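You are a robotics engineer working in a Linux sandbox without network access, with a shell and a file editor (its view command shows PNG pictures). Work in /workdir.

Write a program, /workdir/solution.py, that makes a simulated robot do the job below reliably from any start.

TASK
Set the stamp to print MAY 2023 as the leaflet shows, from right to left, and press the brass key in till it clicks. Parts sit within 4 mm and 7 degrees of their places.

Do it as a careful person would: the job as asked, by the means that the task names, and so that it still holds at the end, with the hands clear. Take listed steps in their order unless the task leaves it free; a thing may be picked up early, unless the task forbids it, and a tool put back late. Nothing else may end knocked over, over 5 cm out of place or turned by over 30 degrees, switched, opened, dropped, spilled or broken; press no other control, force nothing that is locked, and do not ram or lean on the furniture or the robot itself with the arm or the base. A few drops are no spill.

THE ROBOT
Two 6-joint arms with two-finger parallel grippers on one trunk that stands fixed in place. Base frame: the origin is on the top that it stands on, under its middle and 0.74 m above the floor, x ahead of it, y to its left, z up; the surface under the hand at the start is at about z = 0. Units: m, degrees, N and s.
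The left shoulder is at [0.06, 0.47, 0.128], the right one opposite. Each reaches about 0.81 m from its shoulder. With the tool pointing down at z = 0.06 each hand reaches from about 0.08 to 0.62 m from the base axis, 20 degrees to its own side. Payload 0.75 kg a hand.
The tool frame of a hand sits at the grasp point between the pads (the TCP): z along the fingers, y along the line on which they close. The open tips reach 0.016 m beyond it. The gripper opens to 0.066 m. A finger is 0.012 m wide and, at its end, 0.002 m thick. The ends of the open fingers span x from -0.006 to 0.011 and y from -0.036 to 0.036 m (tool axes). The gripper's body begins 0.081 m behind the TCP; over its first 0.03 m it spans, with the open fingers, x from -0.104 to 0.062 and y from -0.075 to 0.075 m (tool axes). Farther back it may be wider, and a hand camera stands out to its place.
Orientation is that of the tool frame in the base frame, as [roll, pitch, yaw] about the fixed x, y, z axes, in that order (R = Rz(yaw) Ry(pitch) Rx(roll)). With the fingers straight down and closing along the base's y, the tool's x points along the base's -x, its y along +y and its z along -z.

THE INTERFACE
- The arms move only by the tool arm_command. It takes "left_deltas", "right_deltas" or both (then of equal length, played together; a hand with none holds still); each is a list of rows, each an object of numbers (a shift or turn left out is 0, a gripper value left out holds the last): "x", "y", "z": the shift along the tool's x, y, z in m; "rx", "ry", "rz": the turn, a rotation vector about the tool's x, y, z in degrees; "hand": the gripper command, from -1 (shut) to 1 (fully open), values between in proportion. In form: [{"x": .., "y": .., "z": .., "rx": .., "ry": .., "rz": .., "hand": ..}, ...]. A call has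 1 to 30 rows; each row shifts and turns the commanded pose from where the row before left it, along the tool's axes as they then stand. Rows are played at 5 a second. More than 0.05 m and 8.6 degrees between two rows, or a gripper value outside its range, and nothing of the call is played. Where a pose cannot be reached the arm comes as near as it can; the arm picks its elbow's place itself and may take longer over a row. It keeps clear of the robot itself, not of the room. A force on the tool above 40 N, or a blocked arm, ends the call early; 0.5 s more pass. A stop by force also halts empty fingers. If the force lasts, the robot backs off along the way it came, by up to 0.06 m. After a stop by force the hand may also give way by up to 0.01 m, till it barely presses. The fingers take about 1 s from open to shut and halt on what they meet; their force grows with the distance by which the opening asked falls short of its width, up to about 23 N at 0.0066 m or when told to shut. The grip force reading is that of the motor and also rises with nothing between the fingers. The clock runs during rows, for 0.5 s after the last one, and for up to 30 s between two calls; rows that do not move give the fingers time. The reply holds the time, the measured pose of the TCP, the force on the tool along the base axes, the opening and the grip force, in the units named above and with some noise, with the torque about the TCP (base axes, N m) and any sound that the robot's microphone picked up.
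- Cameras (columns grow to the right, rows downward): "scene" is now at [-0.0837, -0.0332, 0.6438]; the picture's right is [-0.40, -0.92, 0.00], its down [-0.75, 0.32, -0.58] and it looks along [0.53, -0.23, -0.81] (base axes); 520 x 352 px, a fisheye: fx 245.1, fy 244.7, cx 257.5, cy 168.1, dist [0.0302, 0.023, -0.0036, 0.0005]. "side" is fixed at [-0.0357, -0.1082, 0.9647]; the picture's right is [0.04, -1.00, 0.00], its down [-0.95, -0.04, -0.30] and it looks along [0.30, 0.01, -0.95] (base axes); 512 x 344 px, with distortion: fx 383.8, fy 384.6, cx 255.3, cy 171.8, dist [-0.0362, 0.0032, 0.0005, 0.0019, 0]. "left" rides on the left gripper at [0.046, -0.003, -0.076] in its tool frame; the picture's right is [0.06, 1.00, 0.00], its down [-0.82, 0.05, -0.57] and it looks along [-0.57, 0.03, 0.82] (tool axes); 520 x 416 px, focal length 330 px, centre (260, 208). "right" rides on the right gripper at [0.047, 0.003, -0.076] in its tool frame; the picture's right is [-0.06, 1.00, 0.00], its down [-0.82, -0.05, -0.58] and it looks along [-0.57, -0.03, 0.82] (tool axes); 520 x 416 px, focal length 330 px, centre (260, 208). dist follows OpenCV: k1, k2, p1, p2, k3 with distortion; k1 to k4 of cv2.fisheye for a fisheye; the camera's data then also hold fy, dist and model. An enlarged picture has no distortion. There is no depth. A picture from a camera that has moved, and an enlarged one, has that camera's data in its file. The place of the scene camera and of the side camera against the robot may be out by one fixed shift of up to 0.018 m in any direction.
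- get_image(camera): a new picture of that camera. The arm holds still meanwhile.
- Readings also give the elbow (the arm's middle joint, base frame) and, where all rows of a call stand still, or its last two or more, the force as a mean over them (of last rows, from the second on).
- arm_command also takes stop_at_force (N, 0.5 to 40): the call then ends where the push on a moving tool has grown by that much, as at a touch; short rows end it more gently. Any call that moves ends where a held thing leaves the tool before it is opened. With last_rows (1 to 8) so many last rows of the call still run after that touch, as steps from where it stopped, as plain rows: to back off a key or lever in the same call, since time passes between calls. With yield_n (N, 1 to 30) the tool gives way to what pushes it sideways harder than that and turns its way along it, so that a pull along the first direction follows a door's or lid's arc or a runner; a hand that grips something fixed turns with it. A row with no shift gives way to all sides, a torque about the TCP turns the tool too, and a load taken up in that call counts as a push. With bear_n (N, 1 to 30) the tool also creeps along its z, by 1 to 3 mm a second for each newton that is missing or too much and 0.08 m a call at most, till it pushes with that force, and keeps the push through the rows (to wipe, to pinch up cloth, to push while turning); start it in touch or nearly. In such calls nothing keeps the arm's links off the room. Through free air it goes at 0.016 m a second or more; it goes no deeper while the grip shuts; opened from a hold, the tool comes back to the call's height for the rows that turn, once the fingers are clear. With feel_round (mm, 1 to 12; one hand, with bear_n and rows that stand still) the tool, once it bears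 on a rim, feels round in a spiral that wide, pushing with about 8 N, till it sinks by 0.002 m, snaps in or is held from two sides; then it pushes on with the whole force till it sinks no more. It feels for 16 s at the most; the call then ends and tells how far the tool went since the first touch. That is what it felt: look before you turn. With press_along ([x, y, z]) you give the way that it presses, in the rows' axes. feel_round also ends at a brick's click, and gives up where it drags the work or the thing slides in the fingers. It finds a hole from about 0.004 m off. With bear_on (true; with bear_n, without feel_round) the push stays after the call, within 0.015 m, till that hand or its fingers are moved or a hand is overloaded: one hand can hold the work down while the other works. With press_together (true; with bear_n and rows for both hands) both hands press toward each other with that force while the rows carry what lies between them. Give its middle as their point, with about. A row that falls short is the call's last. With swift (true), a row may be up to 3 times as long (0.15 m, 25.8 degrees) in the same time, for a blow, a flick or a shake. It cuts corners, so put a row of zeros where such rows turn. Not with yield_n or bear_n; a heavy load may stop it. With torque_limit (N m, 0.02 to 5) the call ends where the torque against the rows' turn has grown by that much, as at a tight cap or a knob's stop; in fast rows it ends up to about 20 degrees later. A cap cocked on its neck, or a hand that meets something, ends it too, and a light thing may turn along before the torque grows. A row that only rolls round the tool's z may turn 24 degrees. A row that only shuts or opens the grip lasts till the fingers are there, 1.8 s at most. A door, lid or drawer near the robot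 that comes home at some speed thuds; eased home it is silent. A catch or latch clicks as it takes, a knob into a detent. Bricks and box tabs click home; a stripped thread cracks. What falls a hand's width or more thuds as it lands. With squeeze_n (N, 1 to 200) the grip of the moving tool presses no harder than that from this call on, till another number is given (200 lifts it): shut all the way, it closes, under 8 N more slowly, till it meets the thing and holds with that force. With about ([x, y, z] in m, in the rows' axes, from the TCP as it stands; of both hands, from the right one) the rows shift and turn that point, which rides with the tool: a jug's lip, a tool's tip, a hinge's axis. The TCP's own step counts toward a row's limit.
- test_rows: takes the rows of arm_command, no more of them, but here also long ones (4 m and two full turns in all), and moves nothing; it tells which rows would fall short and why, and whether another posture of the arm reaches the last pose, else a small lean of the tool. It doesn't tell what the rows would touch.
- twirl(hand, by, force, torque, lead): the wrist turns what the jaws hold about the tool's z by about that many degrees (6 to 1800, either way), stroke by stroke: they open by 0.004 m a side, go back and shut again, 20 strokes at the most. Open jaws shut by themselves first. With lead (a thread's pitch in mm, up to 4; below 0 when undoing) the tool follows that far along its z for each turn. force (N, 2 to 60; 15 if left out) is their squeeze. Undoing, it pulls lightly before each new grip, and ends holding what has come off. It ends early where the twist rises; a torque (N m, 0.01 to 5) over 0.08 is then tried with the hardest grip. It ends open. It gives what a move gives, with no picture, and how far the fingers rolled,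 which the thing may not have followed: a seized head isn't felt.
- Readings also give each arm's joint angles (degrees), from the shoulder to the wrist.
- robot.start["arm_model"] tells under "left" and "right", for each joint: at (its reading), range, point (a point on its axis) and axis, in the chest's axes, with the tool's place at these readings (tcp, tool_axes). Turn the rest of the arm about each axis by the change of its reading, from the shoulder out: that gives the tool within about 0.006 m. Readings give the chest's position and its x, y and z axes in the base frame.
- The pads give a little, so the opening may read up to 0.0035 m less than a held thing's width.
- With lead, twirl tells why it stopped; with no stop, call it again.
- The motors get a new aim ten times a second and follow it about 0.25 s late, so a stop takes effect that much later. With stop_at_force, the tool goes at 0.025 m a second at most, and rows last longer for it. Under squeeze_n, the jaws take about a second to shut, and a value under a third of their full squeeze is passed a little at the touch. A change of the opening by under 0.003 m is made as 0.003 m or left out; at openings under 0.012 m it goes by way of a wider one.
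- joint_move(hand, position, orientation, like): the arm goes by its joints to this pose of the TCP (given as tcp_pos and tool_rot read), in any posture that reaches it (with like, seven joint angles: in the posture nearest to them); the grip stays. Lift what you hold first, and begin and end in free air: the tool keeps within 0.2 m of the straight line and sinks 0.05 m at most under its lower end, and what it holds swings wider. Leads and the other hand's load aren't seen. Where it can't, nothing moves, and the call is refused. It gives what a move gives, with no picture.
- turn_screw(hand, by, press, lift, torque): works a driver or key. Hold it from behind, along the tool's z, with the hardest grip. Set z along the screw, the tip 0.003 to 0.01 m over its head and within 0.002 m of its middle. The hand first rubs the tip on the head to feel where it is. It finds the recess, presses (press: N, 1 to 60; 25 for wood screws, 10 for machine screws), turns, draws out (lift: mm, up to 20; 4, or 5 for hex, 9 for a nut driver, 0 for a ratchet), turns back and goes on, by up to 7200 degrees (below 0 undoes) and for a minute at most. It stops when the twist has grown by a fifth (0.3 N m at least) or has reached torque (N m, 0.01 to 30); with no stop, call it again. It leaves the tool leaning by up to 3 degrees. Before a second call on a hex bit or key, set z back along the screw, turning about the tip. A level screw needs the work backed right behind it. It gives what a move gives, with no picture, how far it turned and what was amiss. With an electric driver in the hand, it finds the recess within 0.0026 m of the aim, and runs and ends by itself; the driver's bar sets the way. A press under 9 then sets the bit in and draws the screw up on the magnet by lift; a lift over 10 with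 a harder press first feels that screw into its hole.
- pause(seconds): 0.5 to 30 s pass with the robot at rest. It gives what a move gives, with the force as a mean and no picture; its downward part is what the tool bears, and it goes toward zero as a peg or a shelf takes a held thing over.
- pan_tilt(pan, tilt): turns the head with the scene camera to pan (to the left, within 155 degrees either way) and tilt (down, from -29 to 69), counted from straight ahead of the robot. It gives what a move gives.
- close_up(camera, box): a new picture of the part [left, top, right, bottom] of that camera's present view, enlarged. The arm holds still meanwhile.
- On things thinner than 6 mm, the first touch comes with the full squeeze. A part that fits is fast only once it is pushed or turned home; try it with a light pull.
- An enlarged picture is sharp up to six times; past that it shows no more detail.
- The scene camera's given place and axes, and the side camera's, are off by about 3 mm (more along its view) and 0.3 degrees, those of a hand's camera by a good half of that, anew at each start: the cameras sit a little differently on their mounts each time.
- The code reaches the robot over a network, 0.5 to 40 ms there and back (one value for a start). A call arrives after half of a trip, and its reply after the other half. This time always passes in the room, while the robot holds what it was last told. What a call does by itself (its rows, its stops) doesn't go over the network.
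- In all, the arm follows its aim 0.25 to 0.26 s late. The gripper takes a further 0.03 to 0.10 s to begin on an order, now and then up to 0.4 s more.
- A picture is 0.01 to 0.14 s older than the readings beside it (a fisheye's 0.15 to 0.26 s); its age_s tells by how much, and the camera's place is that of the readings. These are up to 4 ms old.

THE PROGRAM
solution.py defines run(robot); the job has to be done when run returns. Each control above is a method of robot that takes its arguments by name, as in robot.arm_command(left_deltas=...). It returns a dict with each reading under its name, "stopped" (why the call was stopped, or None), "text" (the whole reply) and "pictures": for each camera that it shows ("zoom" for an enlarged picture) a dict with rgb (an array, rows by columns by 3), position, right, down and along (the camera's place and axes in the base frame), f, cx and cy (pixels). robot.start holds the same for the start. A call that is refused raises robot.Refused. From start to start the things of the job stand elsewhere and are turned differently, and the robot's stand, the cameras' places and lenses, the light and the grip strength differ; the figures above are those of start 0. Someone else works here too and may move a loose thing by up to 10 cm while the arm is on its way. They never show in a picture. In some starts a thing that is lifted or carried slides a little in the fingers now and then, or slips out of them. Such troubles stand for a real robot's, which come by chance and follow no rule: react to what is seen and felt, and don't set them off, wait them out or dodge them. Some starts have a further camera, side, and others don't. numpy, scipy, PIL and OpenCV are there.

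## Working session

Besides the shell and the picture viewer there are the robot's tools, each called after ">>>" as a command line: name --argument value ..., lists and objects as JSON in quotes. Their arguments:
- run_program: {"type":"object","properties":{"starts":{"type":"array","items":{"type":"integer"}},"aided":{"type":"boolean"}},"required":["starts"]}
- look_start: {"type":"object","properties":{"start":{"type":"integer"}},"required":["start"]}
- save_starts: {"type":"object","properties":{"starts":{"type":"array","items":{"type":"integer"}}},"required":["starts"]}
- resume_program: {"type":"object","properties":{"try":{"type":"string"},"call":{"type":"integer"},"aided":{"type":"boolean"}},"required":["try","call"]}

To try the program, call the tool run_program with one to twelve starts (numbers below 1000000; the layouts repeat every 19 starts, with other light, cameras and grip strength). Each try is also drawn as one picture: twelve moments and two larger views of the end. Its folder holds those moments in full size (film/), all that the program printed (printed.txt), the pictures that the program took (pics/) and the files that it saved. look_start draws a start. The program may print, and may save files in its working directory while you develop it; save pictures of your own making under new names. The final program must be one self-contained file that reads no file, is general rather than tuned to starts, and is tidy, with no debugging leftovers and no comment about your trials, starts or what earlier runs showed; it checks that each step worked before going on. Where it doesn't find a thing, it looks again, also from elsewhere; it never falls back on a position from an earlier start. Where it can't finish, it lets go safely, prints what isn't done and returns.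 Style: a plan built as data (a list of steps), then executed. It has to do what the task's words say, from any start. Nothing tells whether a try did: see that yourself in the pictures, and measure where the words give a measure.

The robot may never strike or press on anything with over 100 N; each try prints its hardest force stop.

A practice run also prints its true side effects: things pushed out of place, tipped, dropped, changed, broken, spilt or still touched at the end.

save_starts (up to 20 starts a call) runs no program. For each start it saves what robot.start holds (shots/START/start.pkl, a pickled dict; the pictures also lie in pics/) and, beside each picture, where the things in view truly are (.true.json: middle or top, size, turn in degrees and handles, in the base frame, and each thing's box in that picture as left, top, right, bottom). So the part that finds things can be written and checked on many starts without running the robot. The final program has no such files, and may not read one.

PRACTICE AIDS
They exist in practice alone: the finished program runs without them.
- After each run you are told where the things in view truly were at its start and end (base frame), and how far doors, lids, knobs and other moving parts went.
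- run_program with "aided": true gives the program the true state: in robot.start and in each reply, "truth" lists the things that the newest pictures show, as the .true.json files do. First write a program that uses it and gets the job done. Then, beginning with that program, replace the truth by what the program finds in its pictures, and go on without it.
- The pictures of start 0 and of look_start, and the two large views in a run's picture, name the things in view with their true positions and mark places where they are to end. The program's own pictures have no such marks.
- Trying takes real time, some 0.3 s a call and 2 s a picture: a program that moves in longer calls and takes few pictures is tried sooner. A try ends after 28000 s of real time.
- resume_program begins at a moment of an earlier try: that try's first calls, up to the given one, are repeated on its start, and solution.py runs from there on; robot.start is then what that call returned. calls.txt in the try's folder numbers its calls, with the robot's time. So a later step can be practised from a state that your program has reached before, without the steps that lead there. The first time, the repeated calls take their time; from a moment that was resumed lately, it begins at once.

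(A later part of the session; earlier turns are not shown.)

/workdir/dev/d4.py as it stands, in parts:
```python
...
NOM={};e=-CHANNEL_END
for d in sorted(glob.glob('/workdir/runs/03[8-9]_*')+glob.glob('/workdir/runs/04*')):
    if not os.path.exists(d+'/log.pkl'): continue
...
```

```bash
cd /workdir/dev && sed "s#glob.glob('/workdir/runs/03\[8-9\]_\*')+glob.glob('/workdir/runs/04\*')#glob.glob('/workdir/runs/051_*')#" d4.py > d7.py && python3 d7.py; for d in /workdir/runs/051_*; do echo $d; grep -E "PRINT|withdraw|channel|STOPPED|HEARD" $d/dbg.txt | cut -c1-170; done
```

```text
48
left 15 shifts [0 4 6 5]
   err [0.01 0.1  0.2  0.3  0.8  0.9  0.99]
   est end [-0.85 -0.69 -0.51 -0.32 -0.28 -0.19 -0.03]
   true end [-1.5  -1.31 -1.04 -0.74 -0.6  -0.41 -0.36]
   lag end [-3.25 -2.19 -1.51 -1.01 -0.58  0.77  1.01]
   F end [ 9.78 11.26 12.95 13.4  14.55 15.28 15.74]
   dF [ 9.43 10.24 12.7  16.3  18.15 18.8  18.89]
   final [0.05 0.05 0.05 0.1  0.2  0.2  0.97]
   seen [-0.32 -0.11  0.03  0.35  0.9   1.16  2.06]
right 33 shifts [ 0  5 16 12]
   err [-0.57 -0.38 -0.1   0.1   0.3   0.5   1.31]
   est end [-1.06 -0.68 -0.6  -0.5  -0.22 -0.08  0.01]
   true end [-1.84 -1.27 -0.79 -0.53 -0.27 -0.02  0.07]
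   lag end [-5.48 -3.56 -2.54 -1.72 -1.25 -0.01  0.68]
   F end [ 9.03 10.04 10.8  11.5  13.2  14.56 16.41]
   dF [ 4.63  6.42  9.2  10.6  12.1  14.94 21.1 ]
   final [-0.75 -0.75 -0.5   0.05  0.15  0.2   0.5 ]
   seen [-0.59 -0.34 -0.25  0.1   0.2   0.4   0.45]
r 2 err 0.8 y 3.7 [ 4.1 -0.6] cmd [ 4.6 -0.1 -4.9] F [-1.1 15.4 16.6] final -0.1
r 2 err 0.2 y 2.1 [ 3.2  0.5 -0.9] cmd [ 5.   2.3 -1.6 -2.8] F [-6.7 13.  12.6 16. ] final -0.1
l 3 err 1.0 y 2.1 [ 0.9 -0.2 -0.5] cmd [ 3.1  0.1 -1.5 -2. ] F [ 1.2 14.4 15.9 15.8] final 1.1
l 2 err 0.9 y 1.1 [ 1.3  0.2 -0. ] cmd [ 2.5  0.4 -1.6 -2.4] F [-2.9 12.9 15.7 15.4] final 0.2
l 2 err 0.2 y 2.4 [ 1.6 -0.2 -0.5] cmd [ 2.1 -1.  -3.4 -3.9] F [-1.7 10.1 14.3 15.1] final 0.2
l Y err 0.4 y 0.5 [ 0.3 -0.  -0.3] cmd [3.8 2.5 1.5 0.7] F [-2.6 14.  12.8 15. ] final 0.1
r M err -0.3 y 3.2 [ 0.3 -0.2] cmd [ 3.7 -0.3 -1.3] F [ 1.5 11.2 12.2] final -0.5
r A err -0.4 y 2.8 [ 1.3 -0.6] cmd [ 5.1  1.5 -0.5] F [ 0.1  8.3 10.7] final 0.2
/workdir/runs/051_start1023
[848s #687] PRINT The key does not click; turning it over
[866s #702]   withdraw 5
[1019s #832] HEARD arm_command snap
[1027s #837] PRINT The stamp is set to MAY 2023 and locked.
[1027s #837] PRINT sim 1027 calls 837 real 1404 cpu 113 MB 391
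/workdir/runs/051_start1040
[1117s #900] PRINT The key does not click; turning it over
[1134s #914]   withdraw 5
[1273s #1027] HEARD arm_command snap
[1281s #1032] PRINT The stamp is set to MAY 2023 and locked.
[1281s #1032] PRINT sim 1281 calls 1032 real 1690 cpu 138 MB 393
/workdir/runs/051_start1042
[848s #677] PRINT The key does not click; turning it over
[866s #691]   withdraw 5
[950s #759] STOPPED stopped in row 7 (left hand): the held thing left the tool; the commanded pose is now the measured one
[952s #761] PRINT the left arm was stopped: stopped in row 7 (left hand): the held thing left the tool; the commanded pose is now the measured one; looking again
[1010s #801] HEARD arm_command snap
[1018s #806] PRINT The stamp is set to MAY 2023 and locked.
[1018s #806] PRINT sim 1018 calls 806 real 1392 cpu 130 MB 392
/workdir/runs/051_start1049
[620s #523] PRINT The key does not click; turning it over
[639s #537]   withdraw 5
[771s #655] HEARD arm_command snap
[778s #659] PRINT The stamp is set to MAY 2023 and locked.
[778s #659] PRINT sim 778 calls 659 real 1093 cpu 103 MB 389
/workdir/runs/051_start1059
[1046s #840] PRINT The key does not click; turning it over
[1064s #855]   withdraw 5
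[1209s #971] HEARD arm_command snap
[1217s #976] PRINT The stamp is set to MAY 2023 and locked.
[1217s #976] PRINT sim 1217 calls 976 real 1622 cpu 142 MB 395
/workdir/runs/051_start1061
[856s #691] PRINT The key does not click; turning it over
[874s #705]   withdraw 5
[1024s #832] HEARD arm_command snap
[1034s #837] PRINT The stamp is set to MAY 2023 and locked.
[1034s #837] PRINT sim 1034 calls 837 real 1342 cpu 120 MB 393
```

```bash
cd /workdir/dev && cat p0_head.py p1_geometry.py p2_view.py p3_bench.py
```

```text
"""Sets the month stamp to MAY 2023, from right to left, and locks it with the brass key.

The head's camera finds the slate and the loose parts. The hands' cameras place the arms against the edges of the
slate and the holder, and read each part from close by. A part that lies on its side, or that cannot go into the
channel in one grip, is set down on the slate and gripped anew. PLAN, at the end, lists the steps.
"""
import contextlib
import copy
import heapq
import itertools
from collections import namedtuple

import cv2
import numpy as np
from numpy.lib.stride_tricks import sliding_window_view
from scipy.spatial.transform import Rotation


# ---------------------------------------------------------------- geometry

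MM = 0.001
DEG = np.pi / 180
X, Y, Z = np.eye(3)
inverse = np.linalg.inv


def pose(place=(0, 0, 0), axes=None):
    T = np.eye(4)
    T[:3, 3] = place
    if axes is not None:
        T[:3, :3] = axes
    return T


def turn(vector):
    return cv2.Rodrigues(np.array(vector, float))[0]


def turn_vector(R):
    return Rotation.from_matrix(R).as_rotvec()


def spin(axis, angles):
    """Poses turned about the x, y or z axis (0, 1 or 2), one for each angle."""
    T = np.tile(np.eye(4), np.shape(angles) + (1, 1))
    i, j = (axis + 1) % 3, (axis + 2) % 3
    T[..., i, i] = T[..., j, j] = np.cos(angles)
    T[..., j, i], T[..., i, j] = np.sin(angles), -np.sin(angles)
    return T


def carry(T, points):
    """Points of the frame T (or of each of many) in the outer frame."""
    turned = np.asarray(points) @ np.swapaxes(T[..., :3, :3], -1, -2)
    return turned + (T[:3, 3] if T.ndim == 2 else T[..., None, :3, 3])


def shifted(T, by):
    return pose(by) @ T


def nudged(T, twist):
    """T shifted, and turned about its own origin, along the outer axes."""
    return pose(T[:3, 3] + twist[:3], turn(twist[3:]) @ T[:3, :3])


def twist_between(A, B):
    """The twist that nudges A to B."""
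    return np.r_[B[:3, 3] - A[:3, 3], turn_vector(B[:3, :3] @ A[:3, :3].T)]


def unit(v):
    return v / np.maximum(np.linalg.norm(v, axis=-1, keepdims=True), 1e-12)


def lever(offset):
    """Takes a twist about one point to the same twist about a point at this offset."""
    A = np.eye(6)
    A[:3, 3:] = np.cross(np.eye(3), offset).T
    return A


def spread(mm, degrees):
    """Covariance of a twist from its standard deviations."""
    return np.diag(np.r_[np.ones(3) * mm * MM, np.ones(3) * degrees * DEG] ** 2)


def penalty(value, least, ample):
    """A cost that is 0 from ample upward, 1 at least and endless below that."""
    return np.where(value < least, np.inf, np.maximum((ample - value) / (ample - least), 0) ** 2)


class Box:
    def __init__(self, T, size):
        self.T, self.half = T, np.array(size, float) / 2

    def moved(self, T):
        return Box(T @ self.T, 2 * self.half)

    def distance(self, points):
        """Signed distance of points from the box."""
        d = np.abs(carry(inverse(self.T), points)) - self.half
        return np.linalg.norm(np.maximum(d, 0), axis=-1) + np.minimum(d.max(-1), 0)

    def crossing(self, starts, ends, grow=0.0):
        """At which fractions of the way from starts to ends a line enters and leaves the box."""
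        back = inverse(self.T)
        origin = carry(back, starts)
        rays = carry(back, ends) - origin
        rays[np.abs(rays) < 1e-9] = 1e-9
        a, b = (-self.half - grow - origin) / rays, (self.half + grow - origin) / rays
        return np.minimum(a, b).max(-1), np.maximum(a, b).min(-1)

    def hides(self, eye, points):
        """Which points lie behind or in the box, seen from the eye."""
        enter, leave = self.crossing(eye, points, -0.4 * MM)
        return (enter < leave) & (enter < 1) & (leave > 0)

    def height_over(self, ground):
        """The height of the box's top over points of the table, or 0 beside it."""
        enter, leave = self.crossing(ground, ground + Z)
        return np.where(enter < leave, leave, 0)

    def corners(self):
        return carry(self.T, np.array(list(itertools.product((-1, 1), repeat=3))) * self.half)


def slab(x, y, z, T=np.eye(4)):
    """The box that spans these ranges (in mm) of the frame T."""
    span = np.array([x, y, z], float) * MM
    return Box(T @ pose(span.mean(1)), np.abs(span[:, 1] - span[:, 0]))


# ---------------------------------------------------------------- pictures and edge fitting

ANY, WARMER, BRIGHTER = 0, 1, 2     # what lies on an edge's inner side, if that is known
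FAINT = 0.04        # the contrast of an edge that just shows
Edges = namedtuple("Edges", "points along kind")
Fit = namedtuple("Fit", "T information support")


def edges_of(segments, step):
    """Samples segments (start, end, kind); the inner side is on the left, seen from outside."""
    points, along, kind = [], [], []
    for a, b, k in segments:
        n = max(2, round(np.linalg.norm(b - a) / step))
        points.append(a + ((np.arange(n) + 0.7) / (n + 0.4))[:, None] * (b - a))
        along.append(np.tile(unit(b - a), (n, 1)))
        kind.append(np.full(n, k))
    return Edges(np.vstack(points), np.vstack(along), np.concatenate(kind))


def only(edges, keep):
    return Edges(*(a[keep] for a in edges))


class View:
    """A picture without distortion, and the pose T of its camera."""

    def __init__(self, picture, T=None):
        self.rgb = np.asarray(picture["rgb"])
        self.f = picture["f"]
        self.centre = np.array([picture["cx"], picture["cy"]]) - 0.5
        self.size = np.array(self.rgb.shape[1::-1])
        self.T = camera_pose(picture) if T is None else T
        self.log = np.log(cv2.GaussianBlur(self.rgb.astype(np.float32), (0, 0), 0.9) + 25)
        self.blind = np.zeros(self.rgb.shape[:2], np.uint8)

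    @property
    def eye(self):
        return self.T[:3, 3]

    def around(self, point, radius, step):
        """The part of the picture round a point, at this many metres per pixel."""
        patch = copy.copy(self)
        zoom = self.depth(point) / self.f / step
        patch.size = np.full(2, 2 * round(radius / step) + 1)
        corner = self.project(point) * zoom - patch.size // 2
        patch.f, patch.centre = self.f * zoom, self.centre * zoom - corner

        def cut(image, **border):
            return cv2.warpAffine(image, np.c_[np.eye(2) * zoom, -corner], patch.size, **border)
        patch.log = cut(cv2.GaussianBlur(self.log, (0, 0), 0.5 / zoom), borderMode=cv2.BORDER_REPLICATE)
        patch.blind = cut(self.blind, borderValue=1)
        return patch

    def depth(self, points):
        return (np.asarray(points) - self.eye) @ self.T[:3, 2]

    def project(self, points):
        c = (np.asarray(points) - self.eye) @ self.T[:3, :3]
        return c[..., :2] / np.maximum(c[..., 2:], 1e-3) * self.f + self.centre

    def on_level(self, pixels, z):
        """Where the rays of these pixels meet the height z."""
        c = (np.asarray(pixels, float) - self.centre) / self.f
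        rays = c @ self.T[:3, :2].T + self.T[:3, 2]
        return self.eye + rays * ((z - self.eye[2]) / np.minimum(rays[..., 2:], -1e-3))

    def shows(self, pixels, border=3):
        inside = ((pixels >= border) & (pixels < self.size - 1 - border)).all(-1)
        at = np.clip(np.round(pixels), 0, self.size - 1).astype(int)
        return inside & (self.blind[at[..., 1], at[..., 0]] == 0)

    def sample(self, pixels, image=None):
        grid = np.asarray(pixels, np.float32)
        image = self.log if image is None else image
        flat = grid.reshape(-1, grid.shape[-2], 2)
        values = cv2.remap(image, flat, None, cv2.INTER_LINEAR, borderMode=cv2.BORDER_REPLICATE)
        return values.reshape(grid.shape[:-1] + image.shape[2:])

    def trace(self, T, edges, screens=()):
        """The edges of a thing at T that show: the edges, their places, pixels and inward normals."""
        points = carry(T, edges.points)
        pixels = self.project(points)
        keep = self.shows(pixels) & (self.depth(points) > 0.02)
        for box in screens:
            keep[keep] = ~box.hides(self.eye, points[keep])
        edges, points, pixels = only(edges, keep), points[keep], pixels[keep]
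        d = unit(self.project(points + 1e-4 * edges.along @ T[:3, :3].T) - pixels)
        return edges, points, pixels, np.stack([d[:, 1], -d[:, 0]], 1)

    def contrast(self, pixels, normals, kind, offsets):
        """Edge strength across each normal, at these offsets from its pixel."""
        at = pixels[:, None] + offsets[:, None] * normals[:, None]
        step = self.sample(at + normals[:, None]) - self.sample(at - normals[:, None])
        choices = [np.linalg.norm(step, axis=-1) / 1.7, step[..., 0] - step[..., 2], step.mean(-1)]
        return np.maximum(np.choose(kind[:, None], choices), 0)

    def nearest_edges(self, pixels, normals, kind, reach):
        """Offset and strength of the best edge along each normal; near ones are favoured."""
        step = max(0.5, reach / 20)
        offsets = np.arange(-reach - step, reach + 1.5 * step, step)
        g = self.contrast(pixels, normals, kind, offsets)
        a, b, c = g[:, :-2], g[:, 1:-1], g[:, 2:]
        merit = np.where((b >= a) & (b > c), np.sqrt(b), 0) * np.exp(-(offsets[1:-1] / reach) ** 2)
        at = np.arange(len(g)), merit.argmax(1)
        a, b, c = a[at], b[at], c[at]
        offset = offsets[1:-1][at[1]] + 0.5 * step * np.clip((a - c) / np.minimum(a - 2 * b + c, -1e-6), -1, 1)
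        return offset, np.where(merit[at] > 0, b, 0)


def camera_pose(picture):
    axes = np.array([picture["right"], picture["down"], picture["along"]]).T
    return pose(picture["position"], Rotation.from_matrix(axes).as_matrix())


def align(views, T, model, covariance, reaches, expected=None):
    """Moves a thing from the pose T until its edges lie on those in the pictures.

    model(view, T) gives its edges and what may hide them; covariance is that of its expected pose, as a twist.
    """
    expected, prior = T if expected is None else expected, inverse(covariance)
    information, support = np.zeros((6, 6)), 0.0
    for reach in reaches:
        rows, misses, weights = [], [], []
        for view in views:
            edges, points, pixels, normals = view.trace(T, *model(view, T))
            if len(points) == 0:
                continue
            offset, strength = view.nearest_edges(pixels, normals, edges.kind, reach)
            slant = ((pixels - view.centre) * normals).sum(1) / view.f
            g = np.c_[normals, -slant] @ view.T[:3, :3].T * (view.f / view.depth(points))[:, None]
            rows.append(np.c_[g, np.cross(points - T[:3, 3], g)])
            misses.append(offset)
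            weights.append(np.clip(strength / FAINT - 0.5, 0, 1))
        if not rows:
            break
        J, miss, weight = np.vstack(rows), np.concatenate(misses), np.concatenate(weights)
        scale, twist = max(0.6, reach / 4), np.zeros(6)
        for width in (3 * scale, 2 * scale, scale, scale, scale):
            w = weight / (1 + ((miss - J @ twist) / width) ** 2) ** 2 / (2 * scale) ** 2
            information = (J.T * w) @ J
            twist = np.linalg.solve(information + prior, (J.T * w) @ miss - prior @ twist_between(expected, T))
        support = np.mean(weight * (np.abs(miss - J @ twist) < 2 * scale))
        T = nudged(T, twist)
    return Fit(T, information, support)


def best_shift(view, T, model, reach):
    """The shift in the picture, up to reach pixels, at which a thing's edges match best."""
    edges, _, pixels, normals = view.trace(T, *model(view, T))
    if len(pixels) == 0:
        return np.zeros(2)
    offsets = np.arange(-1.5 * reach, 1.5 * reach + 1)
    g = np.minimum(view.contrast(pixels, normals, edges.kind, offsets), 0.2)
    g = cv2.GaussianBlur(g, (0, 1), max(1.0, reach / 15))
    steps = np.linspace(-reach, reach, 41)
    shifts = np.stack(np.meshgrid(steps, steps), -1).reshape(-1, 2)
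    at = np.round(normals @ shifts.T - offsets[0]).astype(int)
    score = np.take_along_axis(g, at, 1).sum(0) * (1 - 0.1 * (shifts ** 2).sum(1) / reach ** 2)
    return shifts[score.argmax()]


# ---------------------------------------------------------------- the slate and the holder
# The bench frame has its origin on the table under the holder's middle, x away from the robot, y to the left.

SLATE = slab((-80, 140), (-270, 270), (0, 14))
LABEL = slab((62.5, 108), (-60.4, 60.4), (14, 14.2))
CRADLE = slab((-27.6, 27.6), (-83.7, 83.7), (14, 21.8))
SLATE_TOP, FLOOR, RAIL_TOP = 14 * MM, 34 * MM, 45 * MM
CHANNEL_END = 66.95 * MM
LEAFLET_WIDTH, LEAFLET_LEAN = 0.42, 27 * DEG
HOLDER = [slab((-19, 19), (-75, 75), (14, 34)),
          *(slab((s * 11, s * 14.7), (-71.4, 71.4), (34, 45)) for s in (1, -1)),
          *(slab((-12, 12), (s * 68, s * 71.4), (34, 45)) for s in (1, -1))]


def rim(box, side, kind):
    """The segments round a box's top (side 1) or foot (side -1)."""
    corners = carry(box.T, np.array([[-1, -1, side], [1, -1, side], [1, 1, side], [-1, 1, side]]) * box.half)
    return [(corners[i], corners[(i + 1) % 4], kind) for i in range(4)]


def outline(box, eye):
    """The segments round a flat box as the eye sees it."""
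    return [foot if np.cross(top[1] - top[0], eye - top[0])[2] < 0 else top
            for top, foot in zip(rim(box, 1, WARMER), rim(box, -1, WARMER))]


def slate_segments(eye):
    return [(b, a, kind) for a, b, kind in outline(SLATE, eye)] + rim(LABEL, 1, BRIGHTER) + outline(CRADLE, eye)


def rail_segments():
    outer, inner = slab((-14.7, 14.7), (-71.4, 71.4), (44, 45)), slab((-11.3, 11.3), (-68.4, 68.4), (44, 45))
    return rim(outer, 1, ANY) + rim(inner, 1, ANY)


def bench_model(screens=(), rails=False):
    def model(view, T):
        segments = slate_segments(carry(inverse(T), view.eye)) + (rail_segments() if rails else [])
        return edges_of(segments, 4 * MM), [box.moved(T) for box in HOLDER + list(screens)]
    return model


def short_edges(view, T, model):
    """Those edges of the bench that tell where it lies along its length, and what may hide them."""
    edges, screens = model(view, T)
    return only(edges, np.abs(edges.along[:, 0]) > 0.5), screens


def short_match(view, T, edges, screens):
    """The share of the short edges that the picture bears out; a handful of points counts little."""
    shown, _, pixels, normals = view.trace(T, edges, screens)
    if len(pixels) == 0:
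        return 0.0
    contrast = view.contrast(pixels, normals, shown.kind, np.array([-1.0, 0, 1])).max(1)
    return np.minimum(contrast / (3 * FAINT), 1).sum() / (len(pixels) + 4)


def locate_bench(view, covariance, screens):
    """The pose of the bench in a hand's picture that expects it at the origin."""
    doubt = np.diag(lever(view.eye) @ covariance @ lever(view.eye).T)
    blur = view.f * np.sqrt(doubt[:3].sum() / 0.2 ** 2 + doubt[3:].sum())
    coarse, fine, origin = bench_model(screens), bench_model(screens, rails=True), np.eye(4)
    best = Fit(origin, np.zeros((6, 6)), 0.0)
    if blur < 5:
        best = align([view], align([view], origin, coarse, covariance, [8, 5]).T, fine, covariance, [3, 2, 2], origin)
    lead = 0.2 if best.support > 0.3 else 0
    starts = itertools.product((0, -15 * MM, 15 * MM), (0, -4 * DEG, 4 * DEG)) if blur > 15 else [(0, 0)]
    for nearer, roll in starts:
        if best.support > 0.8 - lead:
            break
        T = view.T @ pose(-nearer * Z) @ spin(2, roll) @ inverse(view.T)
        across, down = best_shift(view, T, coarse, min(2 * blur + 20, 70)) / view.f
        T = view.T @ pose(axes=turn([-down, across, 0])) @ inverse(view.T) @ T
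        T = align([view], T, coarse, covariance, [16, 10, 6, 4]).T
        short, play = short_edges(view, T, fine), 3 * MM + 4 * np.sqrt(covariance[1, 1])
        slides = [T @ pose(y * Y) for y in np.arange(-play, play, 0.75 * MM)]
        fit = align([view], max(slides, key=lambda T: short_match(view, T, *short)), fine, covariance, [3, 2, 2], origin)
        fit = fit._replace(support=min(fit.support, short_match(view, fit.T, *short)))
        if fit.support > best.support + lead:
            best = fit
    return best


def level_of(place):
    """Height of what a loose thing lies on at this place."""
    return np.where((np.abs(place[..., :2] - SLATE.T[:2, 3]) < SLATE.half[:2]).all(-1), SLATE_TOP, 0.0)


def grid(xs, ys, z):
    return np.stack(np.broadcast_arrays(xs[:, None], ys[None], z), -1)


def pale_patch(view, xs, ys, z, pattern, yaws):
    """The best match (1 at most) of a pattern of weights with what is grey or white on the wooden table, and its pose."""
    colour = view.sample(view.project(grid(xs, ys, z)))
    pale = np.clip((0.25 - colour[..., 0] + colour[..., 2]) / 0.15, -1, 1)
    span = np.arange(-0.32, 0.3201, xs[1] - xs[0])
    best = []
    for yaw in yaws:
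        weights = np.float32(pattern(carry(spin(2, -yaw), grid(span, span, 0))))
        _, match, _, (j, i) = cv2.minMaxLoc(cv2.filter2D(pale, -1, weights, borderType=cv2.BORDER_CONSTANT))
        best.append((match / np.abs(weights).sum(), xs[i], ys[j], yaw))
    match, x, y, yaw = max(best)
    return match, pose([x, y, 0]) @ spin(2, yaw)


def find_slate(view):
    """The rough pose of the bench frame, from the slate's grey."""
    def pattern(points):
        beyond = SLATE.distance(points + SLATE.T[:3, 3])
        return np.select([beyond < 0, beyond < 0.025], [1, -3])
    _, T = pale_patch(view, np.arange(-0.1, 0.7, 4 * MM), np.arange(-0.7, 0.7, 4 * MM), SLATE_TOP, pattern,
                      np.arange(-30, 31, 2) * DEG)
    return T @ pose(-SLATE.T[:3, 3] * [1, 1, 0])


def slate_tint(view):
    """The colour of the slate in a picture, less its brightness, or None where too little of it shows."""
    points = grid(np.arange(-70, 135, 8) * MM, np.arange(-260, 265, 8) * MM, SLATE_TOP)
    pixels = view.project(points)
    clear = view.shows(pixels) & (CRADLE.distance(points) > 0.03) & (LABEL.distance(points) > 0.005)
    if clear.sum() < 150:
        return None
    colours = view.sample(pixels)[clear]
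    return np.median(colours - colours.mean(1, keepdims=True), 0)


def find_leaflet(view):
    """The leaning leaflet as a box, from the strip along which its white foot meets the table; or None."""
    def pattern(points):
        behind, beyond = points[..., 0], np.abs(points[..., 1]) - LEAFLET_WIDTH / 2
        return (np.abs(behind) < 9 * MM) * np.select([beyond < 0, beyond < 0.03], [np.sign(behind), -1])
    match, foot = pale_patch(view, np.arange(0.13, 0.36, 2 * MM), np.arange(-0.5, 0.5, 2 * MM), 0.0, pattern,
                             np.arange(-20, 20.1, 0.5) * DEG)
    half = LEAFLET_WIDTH / 2 / MM + 12
    return slab((1, 300), (-half, half), (0, 330), foot @ spin(1, LEAFLET_LEAN)) if match > 0.3 else None


def robot_boxes(base):
    """The camera mast and the feet of the arms, for a base frame at this pose."""
    boxes = [slab((-42, 42), (-40, 40), (0, 60), base), slab((-60, 32), (-28, 28), (0, 450), base @ spin(1, -11 * DEG))]
    for (x, y), radius, height in [((0, 0), 56, 20), *((foot, *step) for foot in ((0.06, 0.47), (0.06, -0.47))
                                                       for step in ((104, 25), (68, 170)))]:
        boxes += [slab((-radius, radius), (-0.42 * radius, 0.42 * radius), (0, height),
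                       base @ pose([x, y, 0]) @ spin(2, yaw)) for yaw in np.arange(4) * np.pi / 4]
    return boxes


class Terrain:
    """The heights of things on the table, widened by a margin, within the room that the arms may use."""
    STEP, MARGIN = 4 * MM, 3

    def __init__(self, boxes, base):
        self.corner = base[:2, 3] - [0.1, 0.6]
        ground = grid(self.corner[0] + np.arange(0, 0.9, self.STEP), self.corner[1] + np.arange(0, 1.2, self.STEP), 0)
        heights = np.zeros(ground.shape[:2], np.float32)
        for box in boxes:
            (i, j), (k, l) = self.cells(box.corners()).min(0), self.cells(box.corners()).max(0) + 1
            heights[i:k, j:l] = np.maximum(heights[i:k, j:l], box.height_over(ground[i:k, j:l]))
        heights[[0, -1]] = heights[:, [0, -1]] = 1
        self.heights = cv2.dilate(heights, cv2.getStructuringElement(cv2.MORPH_ELLIPSE, (2 * self.MARGIN + 1,) * 2))

    def cells(self, points):
        return np.clip(np.round((points[..., :2] - self.corner) / self.STEP), 0, [224, 299]).astype(int)

    def headroom(self, tips, points):
        """How far these points of the hand stay above everything, for each pose of its tip."""
        points = carry(tips, points)
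        cells = self.cells(points)
        return (points[..., 2] - self.heights[cells[..., 0], cells[..., 1]]).min(-1)
```

```bash
cd /workdir/dev && cat p5_hand.py p6_arm.py
```

```text
# ---------------------------------------------------------------- the gripper
# The tip frame has the tool's axes and lies between the ends of the fingers.

TIP = pose([3.3 * MM, 0, 15.8 * MM])
FULL_OPENING, PAD = 66 * MM, 0.75 * MM
HOVER = 100 * MM        # height of the tip between one place and the next


def grip_for(opening):
    return float(np.clip(2 * opening / FULL_OPENING - 1, -1, 1))


def raised(tips):
    """The poses from which the hand comes straight down to these."""
    tips = tips.copy()
    tips[..., 2, 3] = np.maximum(tips[..., 2, 3], HOVER)
    return tips


def finger_section(back, opening, side):
    """The corners of a finger this far behind its end: inner and outer on the -x side, outer and inner on the +x side."""
    inner = opening / 2 + PAD
    outer = inner + 2.3 * MM + 0.34 * back
    low, high = -5.15 * MM - 0.15 * back, 5.15 * MM + 0.235 * back
    return np.array([[low, inner, -back], [low, outer, -back], [high, outer, -back], [high, inner, -back]]) * [1, side, 1]


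def finger_points(opening, backs):
    """Points along the edges of both fingers, these many mm behind their ends."""
    sections = [finger_section(back * MM, opening, side) for back in backs for side in (1, -1)]
    return np.vstack(sections + [section[1:3].mean(0) for section in sections])


# The lowest edges of the gripper's body, of its camera and of the wrist: x, z and half of the length along y, in mm.
BODY_EDGES = [(-36, -97, 75), (36, -97, 75), (-72, -97, 24), (-107, -97, 24), (-107, -135, 24),
              (60, -92, 14), (66, -125, 14)]
BODY = np.vstack([finger_points(34 * MM, (42, 58, 75)),
                  np.array([(x, y, z) for x, z, half in BODY_EDGES for y in np.linspace(-half, half, half // 12 + 1)]) * MM])
LOADED_HAND = np.vstack([BODY, finger_points(FULL_OPENING, (0, 30)), CORNERS * 12 * MM])


def finger_model(opening):
    segments = []
    for side in (1, -1):
        end, root = finger_section(0, opening, side), finger_section(25 * MM, opening, side)
        chain = [root[0], end[0], end[3], end[2], root[2]][::side]
        segments += [(a, b, BRIGHTER) for a, b in zip(chain, chain[1:])]
    return lambda view, T: (edges_of(segments, 0.7 * MM), ())


def hide_fingers(view, tip, opening):
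    """Marks the fingers as blind spots of a hand's picture."""
    for side in (1, -1):
        corners = np.vstack([finger_section(back, opening, side) for back in (0, 75 * MM)])
        cv2.fillConvexPoly(view.blind, cv2.convexHull(np.int32(view.project(carry(tip, corners)))), 1)
    view.blind = cv2.dilate(view.blind, np.ones((round(0.012 * view.f) | 1,) * 2))


def fit_held(view, tip, held, screens):
    """Where the picture shows a held part in the tip frame.

    One picture tells little of its distance, so it is taken to have slid up or down and turned on the pads, if at all.
    """
    screens = [box.moved(inverse(tip)) for box in screens if box.distance(tip[:3, 3]) < 30 * MM]
    view = copy.copy(view)
    view.T = inverse(tip) @ view.T
    up = tip[2, :3]

    def refit(rise, roll, doubt):
        doubt[:3, :3] += np.outer(up, up) * MM ** 2
        T = align([view], nudged(held.T, np.r_[rise * up, roll * Y]), box_model(held.size, screens), doubt, [6, 4, 2, 2]).T
        return scored(view, held.name, T, screens)

    def merit(part):
        slide = twist_between(held.T, part.T)
        return part.score - 60 * np.linalg.norm(np.cross(slide[:3], up)) - 12 * abs(slide[:3] @ up) - 0.3 * abs(slide[4])
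    stayed = refit(0, 0, spread([0.1, 0.3, 0.1], [0.5, 1, 0.5]))
    if stayed.score > held.score - 0.05:
        return stayed
    slides = itertools.product(np.arange(-6, 11, 2) * MM, np.arange(-16, 17, 8) * DEG)
    slid = max((refit(*slide, spread(0.3, [0.5, 4, 0.5])) for slide in slides), key=merit)
    return slid if merit(slid) > merit(stayed) + 0.1 else stayed


# ---------------------------------------------------------------- the arms

JOINT_LOW = np.array([-76.3, -60, 20, -110, 12, -173]) * DEG
JOINT_HIGH = np.array([76.3, 80, 160, 110, 123, 173]) * DEG
JOINT_EASE = np.array([2.5, 10, 25, 30, 25, 10]) * DEG
ELBOW_ROOM = 0.118      # how far the upper arm may swing out sideways, beyond the robot's own width
COLUMN = ((0.094, 0.048, 0.029), (0.03, 0.095, 0.04))      # radius, height and berth of the arm's foot and waist
SAG = np.array([0, 1.15, 0.25, 0, 0, 0]) * DEG      # how far the joints hang below their command
PLAY = np.array([0.18, 1.9, 0.8, 0.12, 0.4, 0.12]) * DEG       # how far a command turns back before a joint follows
STIFFNESS = np.array([43, 200, 200, 10, 37, 10])      # N m a radian
# What the readings may be out by: the six joints, the shoulder's pose and the camera's pose on the hand.
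FIRST_DOUBT = np.diag(np.r_[[2.5 * DEG] * 6, 12 * MM, 12 * MM, 3 * MM, [0.5 * DEG] * 3, [2 * MM] * 3, [0.25 * DEG] * 3] ** 2)
WOBBLE = spread(0.4, 0.1)
Sighting = namedtuple("Sighting", "joints camera weight")


class Setback(Exception):
    """Something went wrong that a fresh look and another attempt may mend."""


class Arm:
    """One arm in the bench frame. Each picture of its camera refines the model of its readings' errors."""

    def __init__(self, robot, side):
        self.robot, self.side = robot, side
        model = robot.start["arm_model"][side]
        points = np.vstack([np.array(model["point"])[1::2], model["tcp"]])
        self.shoulder = pose(points[0] + robot.start["chest position"])
        self.links = np.linalg.norm(np.diff(points, axis=0), axis=1)
        self.note(robot.start)
        self.aim, self.lead = self.joints, np.zeros(6)      # the command is their sum; the lead takes up the play
        self.mounts = [inverse(self.shoulder @ self.chain(self.joints)) @ camera_pose(robot.start["pictures"][side])]
        self.fingers, self.fingers_seen = inverse(self.mounts[0]) @ TIP, 0.0
        self.base, self.fix = np.eye(4), np.eye(4)
        self.give = 1.1 * MM        # by how much the opening reads less than the width of what is held
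        self.errors, self.doubt, self.sightings, self.tint = np.zeros(18), FIRST_DOUBT, [], None

    # Kinematics

    def chain(self, joints):
        """The tool's pose from the shoulder."""
        q = np.moveaxis(joints, -1, 0)
        upper, fore, hand = (pose(length * Z) for length in self.links)
        wrist = spin(2, q[3]) @ spin(1, q[4]) @ spin(2, q[5])
        return spin(2, q[0]) @ spin(1, q[1]) @ upper @ spin(1, q[2]) @ fore @ wrist @ hand

    def solve(self, T):
        """The joints, elbow up, that give the tool this pose from the shoulder."""
        upper, fore, hand = self.links
        x, y, z = np.moveaxis(T[..., :3, 3] - hand * T[..., :3, 2], -1, 0)
        elbow = np.arccos(np.clip((x * x + y * y + z * z - upper ** 2 - fore ** 2) / (2 * upper * fore), -1, 1))
        waist = np.arctan2(y, x)
        lift = np.arctan2(np.hypot(x, y), z) - np.arctan2(fore * np.sin(elbow), upper + fore * np.cos(elbow))
        W = spin(1, -lift - elbow) @ spin(2, -waist) @ T
        return np.stack([waist, lift, elbow, np.arctan2(W[..., 1, 2], W[..., 0, 2]),
                         np.arccos(np.clip(W[..., 2, 2], -1, 1)), np.arctan2(W[..., 2, 1], -W[..., 2, 0])], -1)

    @property
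    def mount(self):
        first = self.mounts[0]
        return nudged(first, np.mean([twist_between(first, mount) for mount in self.mounts], 0))

    def ends(self, errors):
        """The true poses of the shoulder on the bench and of the camera on the hand."""
        return nudged(self.base @ self.shoulder, errors[6:12]), nudged(TIP @ inverse(self.fingers), errors[12:])

    def camera_at(self, joints, errors):
        root, mount = self.ends(errors)
        return root @ self.chain(joints + errors[:6]) @ mount

    def tip_at(self, joints):
        return self.fix @ self.camera_at(joints, self.errors) @ self.fingers

    def joints_for(self, tips):
        root, mount = self.ends(self.errors)
        return self.solve(inverse(self.fix @ root) @ tips @ inverse(mount @ self.fingers)) - self.errors[:6]

    def strain(self, tips):
        """The cost of these poses for nearing the joints' limits, the arm's own column or a wall beside it."""
        joints = self.joints_for(tips)
        room = np.minimum(joints - JOINT_LOW, JOINT_HIGH - joints) / JOINT_EASE
        cost = 0.5 * penalty(room, 0, 1).sum(-1)
        waist, lift = np.moveaxis((joints + self.errors[:6])[..., :2], -1, 0)
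        swing = self.links[0] * np.sin(lift - 11 * DEG) * np.sin(waist) * np.sign(self.shoulder[1, 3])
        cost += penalty(ELBOW_ROOM - swing, 0, 30 * MM)
        folded = joints[..., 2] > 100 * DEG
        points = carry(self.chain(joints[folded] - SAG) @ TIP, np.vstack([BODY, finger_points(36 * MM, (0, 20))]))
        radius, z = np.hypot(points[..., 0], points[..., 1]), points[..., 2] + self.shoulder[2, 3]
        gaps = [np.hypot(np.maximum(radius - wide, 0), np.maximum(z - high, 0)) - berth for wide, high, berth in COLUMN]
        cost[folded] += 2 * penalty(np.min(gaps, (0, -1)), -6 * MM, 20 * MM)
        return cost

    @property
    def tip(self):
        return self.tip_at(self.joints)

    # Calibration

    def bench_seen(self, joints, cameras):
        """Where the model puts the bench for each true camera pose, as twists, and their slopes by the errors."""
        twists = []
        for errors in self.errors + np.vstack([np.zeros(18), 1e-5 * np.eye(18)]):
            T = self.camera_at(joints, errors) @ inverse(cameras)
            twists.append(np.c_[T[:, :3, 3], turn_vector(T[:, :3, :3])])
        return twists[0], np.stack(twists[1:] - twists[0], -1) / 1e-5

    def calibrate(self):
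        joints, cameras, weights = map(np.array, zip(*self.sightings))
        prior = inverse(FIRST_DOUBT)
        for round_ in range(5):
            twists, slopes = self.bench_seen(joints, cameras)
            misfit = twists[:, None] @ weights @ twists[..., None] * bool(round_)
            pull = np.swapaxes(slopes, 1, 2) @ weights / (1 + misfit / 20)
            self.doubt = inverse(prior + (pull @ slopes).sum(0))
            self.errors = self.errors - self.doubt @ (prior @ self.errors + (pull @ twists[..., None]).sum(0)[:, 0])

    def see(self, screens=(), held=None):
        """A picture from the hand, placed by the edges of the bench. A held part is given in the tip frame."""
        picture = self.robot.get_image(camera=self.side)["pictures"][self.side]
        self.mounts.append(inverse(self.shoulder @ self.chain(self.joints)) @ camera_pose(picture))
        joints = self.solve(inverse(self.shoulder) @ camera_pose(picture) @ inverse(self.mount))
        if self.fingers_seen < 0.96 and self.opening > FULL_OPENING - MM:
            self.find_fingers(picture)
        view = View(picture, self.camera_at(joints, self.errors))
        hide_fingers(view, view.T @ self.fingers, self.opening)
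        if held:
            cover(view.blind, view, Box(view.T @ self.fingers @ held.T, held.size + 6 * MM))
        slopes = self.bench_seen(joints[None], view.T[None])[1][0]
        wobble = lever(-view.eye) @ WOBBLE @ lever(-view.eye).T
        fit = locate_bench(view, slopes @ self.doubt @ slopes.T + wobble, screens)
        view.T = inverse(fit.T) @ view.T
        if fit.support > (0.4 if len(self.sightings) > 3 else 0.6):
            self.sightings.append(Sighting(joints, view.T, fit.information @ inverse(np.eye(6) + wobble @ fit.information)))
            self.calibrate()
            self.fix = view.T @ inverse(self.camera_at(joints, self.errors))
        self.joints = joints
        if self.tint is None:
            self.tint = slate_tint(view)
        return self.finish(picture)

    def finish(self, picture):
        view = View(picture, self.tip @ inverse(self.fingers))
        hide_fingers(view, self.tip, self.opening)
        if self.tint is not None:
            view.log -= self.tint
        return view

    def zoom(self, view, point, radius):
        """An enlargement of the picture just taken, round a point."""
        half = radius * view.f / view.depth(point)
        middle = np.clip(view.project(point), half, view.size - half)
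        box = [int(edge) for edge in np.r_[middle - half, middle + half]]
        return self.finish(self.robot.close_up(camera=self.side, box=box)["pictures"]["zoom"])

    def find_fingers(self, picture):
        """Measures where the open fingers end, as seen from the camera."""
        view, model, fits = View(picture, inverse(self.fingers)), finger_model(self.opening), []
        for farther in np.arange(-10, 11, 2.5) * MM:
            T = pose(farther * unit(-view.eye))
            shift = view.T[:3, :2] @ best_shift(view, T, model, 20) * view.depth(T[:3, 3]) / view.f
            fits.append(align([view], shifted(T, shift), model, spread(2.5, 0.1), [4, 3, 2, 2]))
        fit = max(fits, key=lambda fit: fit.support)
        if fit.support > max(self.fingers_seen, 0.85):
            self.fingers, self.fingers_seen = self.fingers @ fit.T, fit.support

    # Motion

    def note(self, reply):
        turned = Rotation.from_euler("xyz", reply[self.side + "_tool_rot"], degrees=True).as_matrix()
        self.joints = self.solve(inverse(self.shoulder) @ pose(reply[self.side + "_tcp_pos"], turned))
        self.opening = reply[self.side + "_opening"]
        self.force = np.array(reply[self.side + "_contact_force"])
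        self.reply = reply

    def rows(self, path):
        """The rows that take the command through these joint angles."""
        poses = self.chain(np.vstack([self.aim + self.lead, path]))
        steps = inverse(poses[:-1]) @ poses[1:]
        values = np.c_[steps[:, :3, 3], turn_vector(steps[:, :3, :3]) / DEG]
        return [dict(zip(("x", "y", "z", "rx", "ry", "rz"), row)) for row in values.tolist()]

    def command(self, rows, **options):
        self.note(self.robot.arm_command(**{self.side + "_deltas": rows}, **options))
        return self.reply["stopped"]

    def paced(self, path, stride):
        """A path of joint angles from the present command, cut into even rows that start and end gently."""
        path = np.vstack([self.aim + self.lead, path])
        steps = np.array([list(row.values()) for row in self.rows(path[1:])])
        effort = np.maximum(np.linalg.norm(steps[:, :3], axis=1) / stride, np.linalg.norm(steps[:, 3:], axis=1) / 7.5)
        way = np.r_[0, np.cumsum(effort + 1e-9)]
        count = np.arange(int(way[-1] + 2.9) if way[-1] > 0.3 else 1)
        marks = np.cumsum(np.minimum(np.minimum(0.5 + 0.4 * count, 0.25 + 0.4 * count[::-1]), 1))
        return np.stack([np.interp(marks / marks[-1] * way[-1], way, angles) for angles in path.T], 1)

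    def follow(self, path, stride):
        """Takes the aim through these joint angles; the command of each joint leads it by half of the play."""
        leads = [self.lead]
        for step in np.diff(np.vstack([self.aim, path]), axis=0):
            leads.append(np.clip(leads[-1] + 20 * step, -PLAY / 2, PLAY / 2))
        commands = self.paced(np.add(path, leads[1:]), stride)
        for piece in np.array_split(commands, -(-len(commands) // 30)):
            stopped = self.command(self.rows(piece))
            self.aim, self.lead = piece[-1] - leads[-1], leads[-1]
            if stopped:
                self.back_off()
                raise Setback(f"the {self.side} arm was stopped: {stopped}")

    def shift(self, twist, stride=15 * MM):
        """Moves the aim straight by as much as the tip is to move, but never far beyond joints that are held up."""
        path = self.joints_for(np.array([nudged(self.tip, share * twist) for share in np.linspace(0, 1, 9)]))
        self.follow(path[1:] + np.clip(self.aim + SAG - path[0], -1.5 * DEG, 1.5 * DEG) - SAG, stride)

    def rise(self):
        self.shift(np.r_[0, 0, max(HOVER - self.tip[2, 3], 0) + 10 * MM, 0, 0, 0], 25 * MM)
        if np.abs(self.joints - self.aim - SAG).max() > 2 * DEG:      # the robot has cut a command short
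            self.go_by_joints(self.joints - SAG)

    def settle(self, goal, across, above=1 * MM, below=1.5 * MM, tries=10):
        """Brings the tip to a pose by the readings, if it can to within across (in x and y), above and below of it."""
        for attempt in range(tries + 1):
            miss = twist_between(self.tip, goal)
            off = np.r_[np.abs(miss[:2]) > across, not -above < miss[2] < below, [np.linalg.norm(miss[3:]) > 1 * DEG] * 3]
            if attempt == tries or not off.any():
                break
            self.shift(miss * np.where(off, 0.85, [0.5, 0.5, 0, 0.5, 0.5, 0.5]))
        if np.any(np.abs(miss) > np.r_[np.ones(2) * across + 2 * MM, above + 4 * MM, [3 * DEG] * 3]):
            raise Setback(f"the {self.side} hand does not get to its place")

    def lower(self, goal):
        """Comes down toward a pose in short steps, till the tip is there or held up. Gives the height that is left."""
        lag = 0.0
        while lag < 6 * MM and twist_between(self.tip, goal)[2] < -1.2 * MM:
            miss, height = twist_between(self.tip, goal), self.tip[2, 3]
            miss[2] = np.clip(miss[2], -4.5 * MM, -3 * MM)
            self.shift(miss * [0.5, 0.5, 1, 0.5, 0.5, 0.5], 5 * MM)
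            lag = max(lag - miss[2] - 1.5 * (height - self.tip[2, 3]), 0)
        return self.tip[2, 3] - goal[2, 3]

    def creep(self, *stations):
        """Takes the tip through places, given from where it is, in short steps that each make up for the last miss."""
        start, way = self.tip, np.array([np.zeros(3), *stations])
        for a, b in zip(way, way[1:]):
            for place in np.linspace(a, b, int(np.linalg.norm(b - a) / (4.5 * MM)) + 2)[1:]:
                self.shift(twist_between(self.tip, shifted(start, place)), 5 * MM)

    def bear(self, force, goal):
        """Adds to the tip's downward push by flexing each joint as that force would, and steers it back over a goal."""
        slopes = (self.tip_at(self.joints + 1e-5 * np.eye(6))[:, 2, 3] - self.tip[2, 3]) / 1e-5
        back = self.joints_for(nudged(self.tip, twist_between(self.tip, goal) * [1, 1, 0, 1, 1, 1])) - self.joints
        self.follow([self.aim + back - slopes * force / STIFFNESS], 6 * MM)

    def route(self, start, goal, terrain):
        """Commands for the joints from those at start to a pose, arching over what stands between."""
        tips = self.tip_at(np.linspace(start, self.joints_for(goal), 41))
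        arch = np.sin(np.linspace(0, np.pi, 41)) ** 0.5
        lack = np.maximum((10 + 20 * arch) * MM - terrain.headroom(tips, LOADED_HAND), 0)
        lack = sliding_window_view(np.pad(lack, 4), 9).max(1)
        tips[:, 2, 3] += np.convolve(np.pad(lack, 2, "edge"), np.ones(5) / 5, "valid")
        return self.joints_for(np.concatenate([tips, goal[None]])) - SAG

    def travel(self, goal, terrain):
        self.follow(self.route(self.aim + SAG, goal, terrain), 40 * MM)

    def can_visit(self, goal, terrain, opening):
        """Asks the robot whether it can go over a pose and down to it."""
        path = np.vstack([self.route(self.aim + SAG, raised(goal), terrain)[::3], self.joints_for(goal) - SAG])
        rows = [dict(row, hand=grip_for(opening)) for row in self.rows(path)]
        return "every row is in reach" in self.robot.test_rows(**{self.side + "_deltas": rows})

    def open_to(self, opening):
        """Opens or shuts the fingers."""
        self.command([{"hand": grip_for(opening)}])

    def go_by_joints(self, joints):
        T = self.shoulder @ self.chain(joints)
        angles = Rotation.from_matrix(T[:3, :3]).as_euler("xyz", degrees=True)
        self.note(self.robot.joint_move(hand=self.side, position=T[:3, 3].tolist(), orientation=angles.tolist(),
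                                        like=list(self.reply[self.side + "_joint angles"])))
        self.aim, self.lead = joints, np.zeros(6)

    def back_off(self):
        """Lifts the hand after a call that did not run as commanded, and commands it afresh from there."""
        up = self.tip[2, :3] * np.clip(HOVER + 15 * MM - self.tip[2, 3], 10 * MM, 0.12) / 4
        self.command([dict(zip("xyz", up.tolist()))] * 4)
        self.go_by_joints(self.joints - SAG)

    @property
    def rest(self):
        """The joints at which the arm is out of the way."""
        aside = pose([0.28, np.copysign(0.44, self.shoulder[1, 3]), 0.27]) @ spin(1, np.pi)
        return self.solve(inverse(self.shoulder) @ aside)
```

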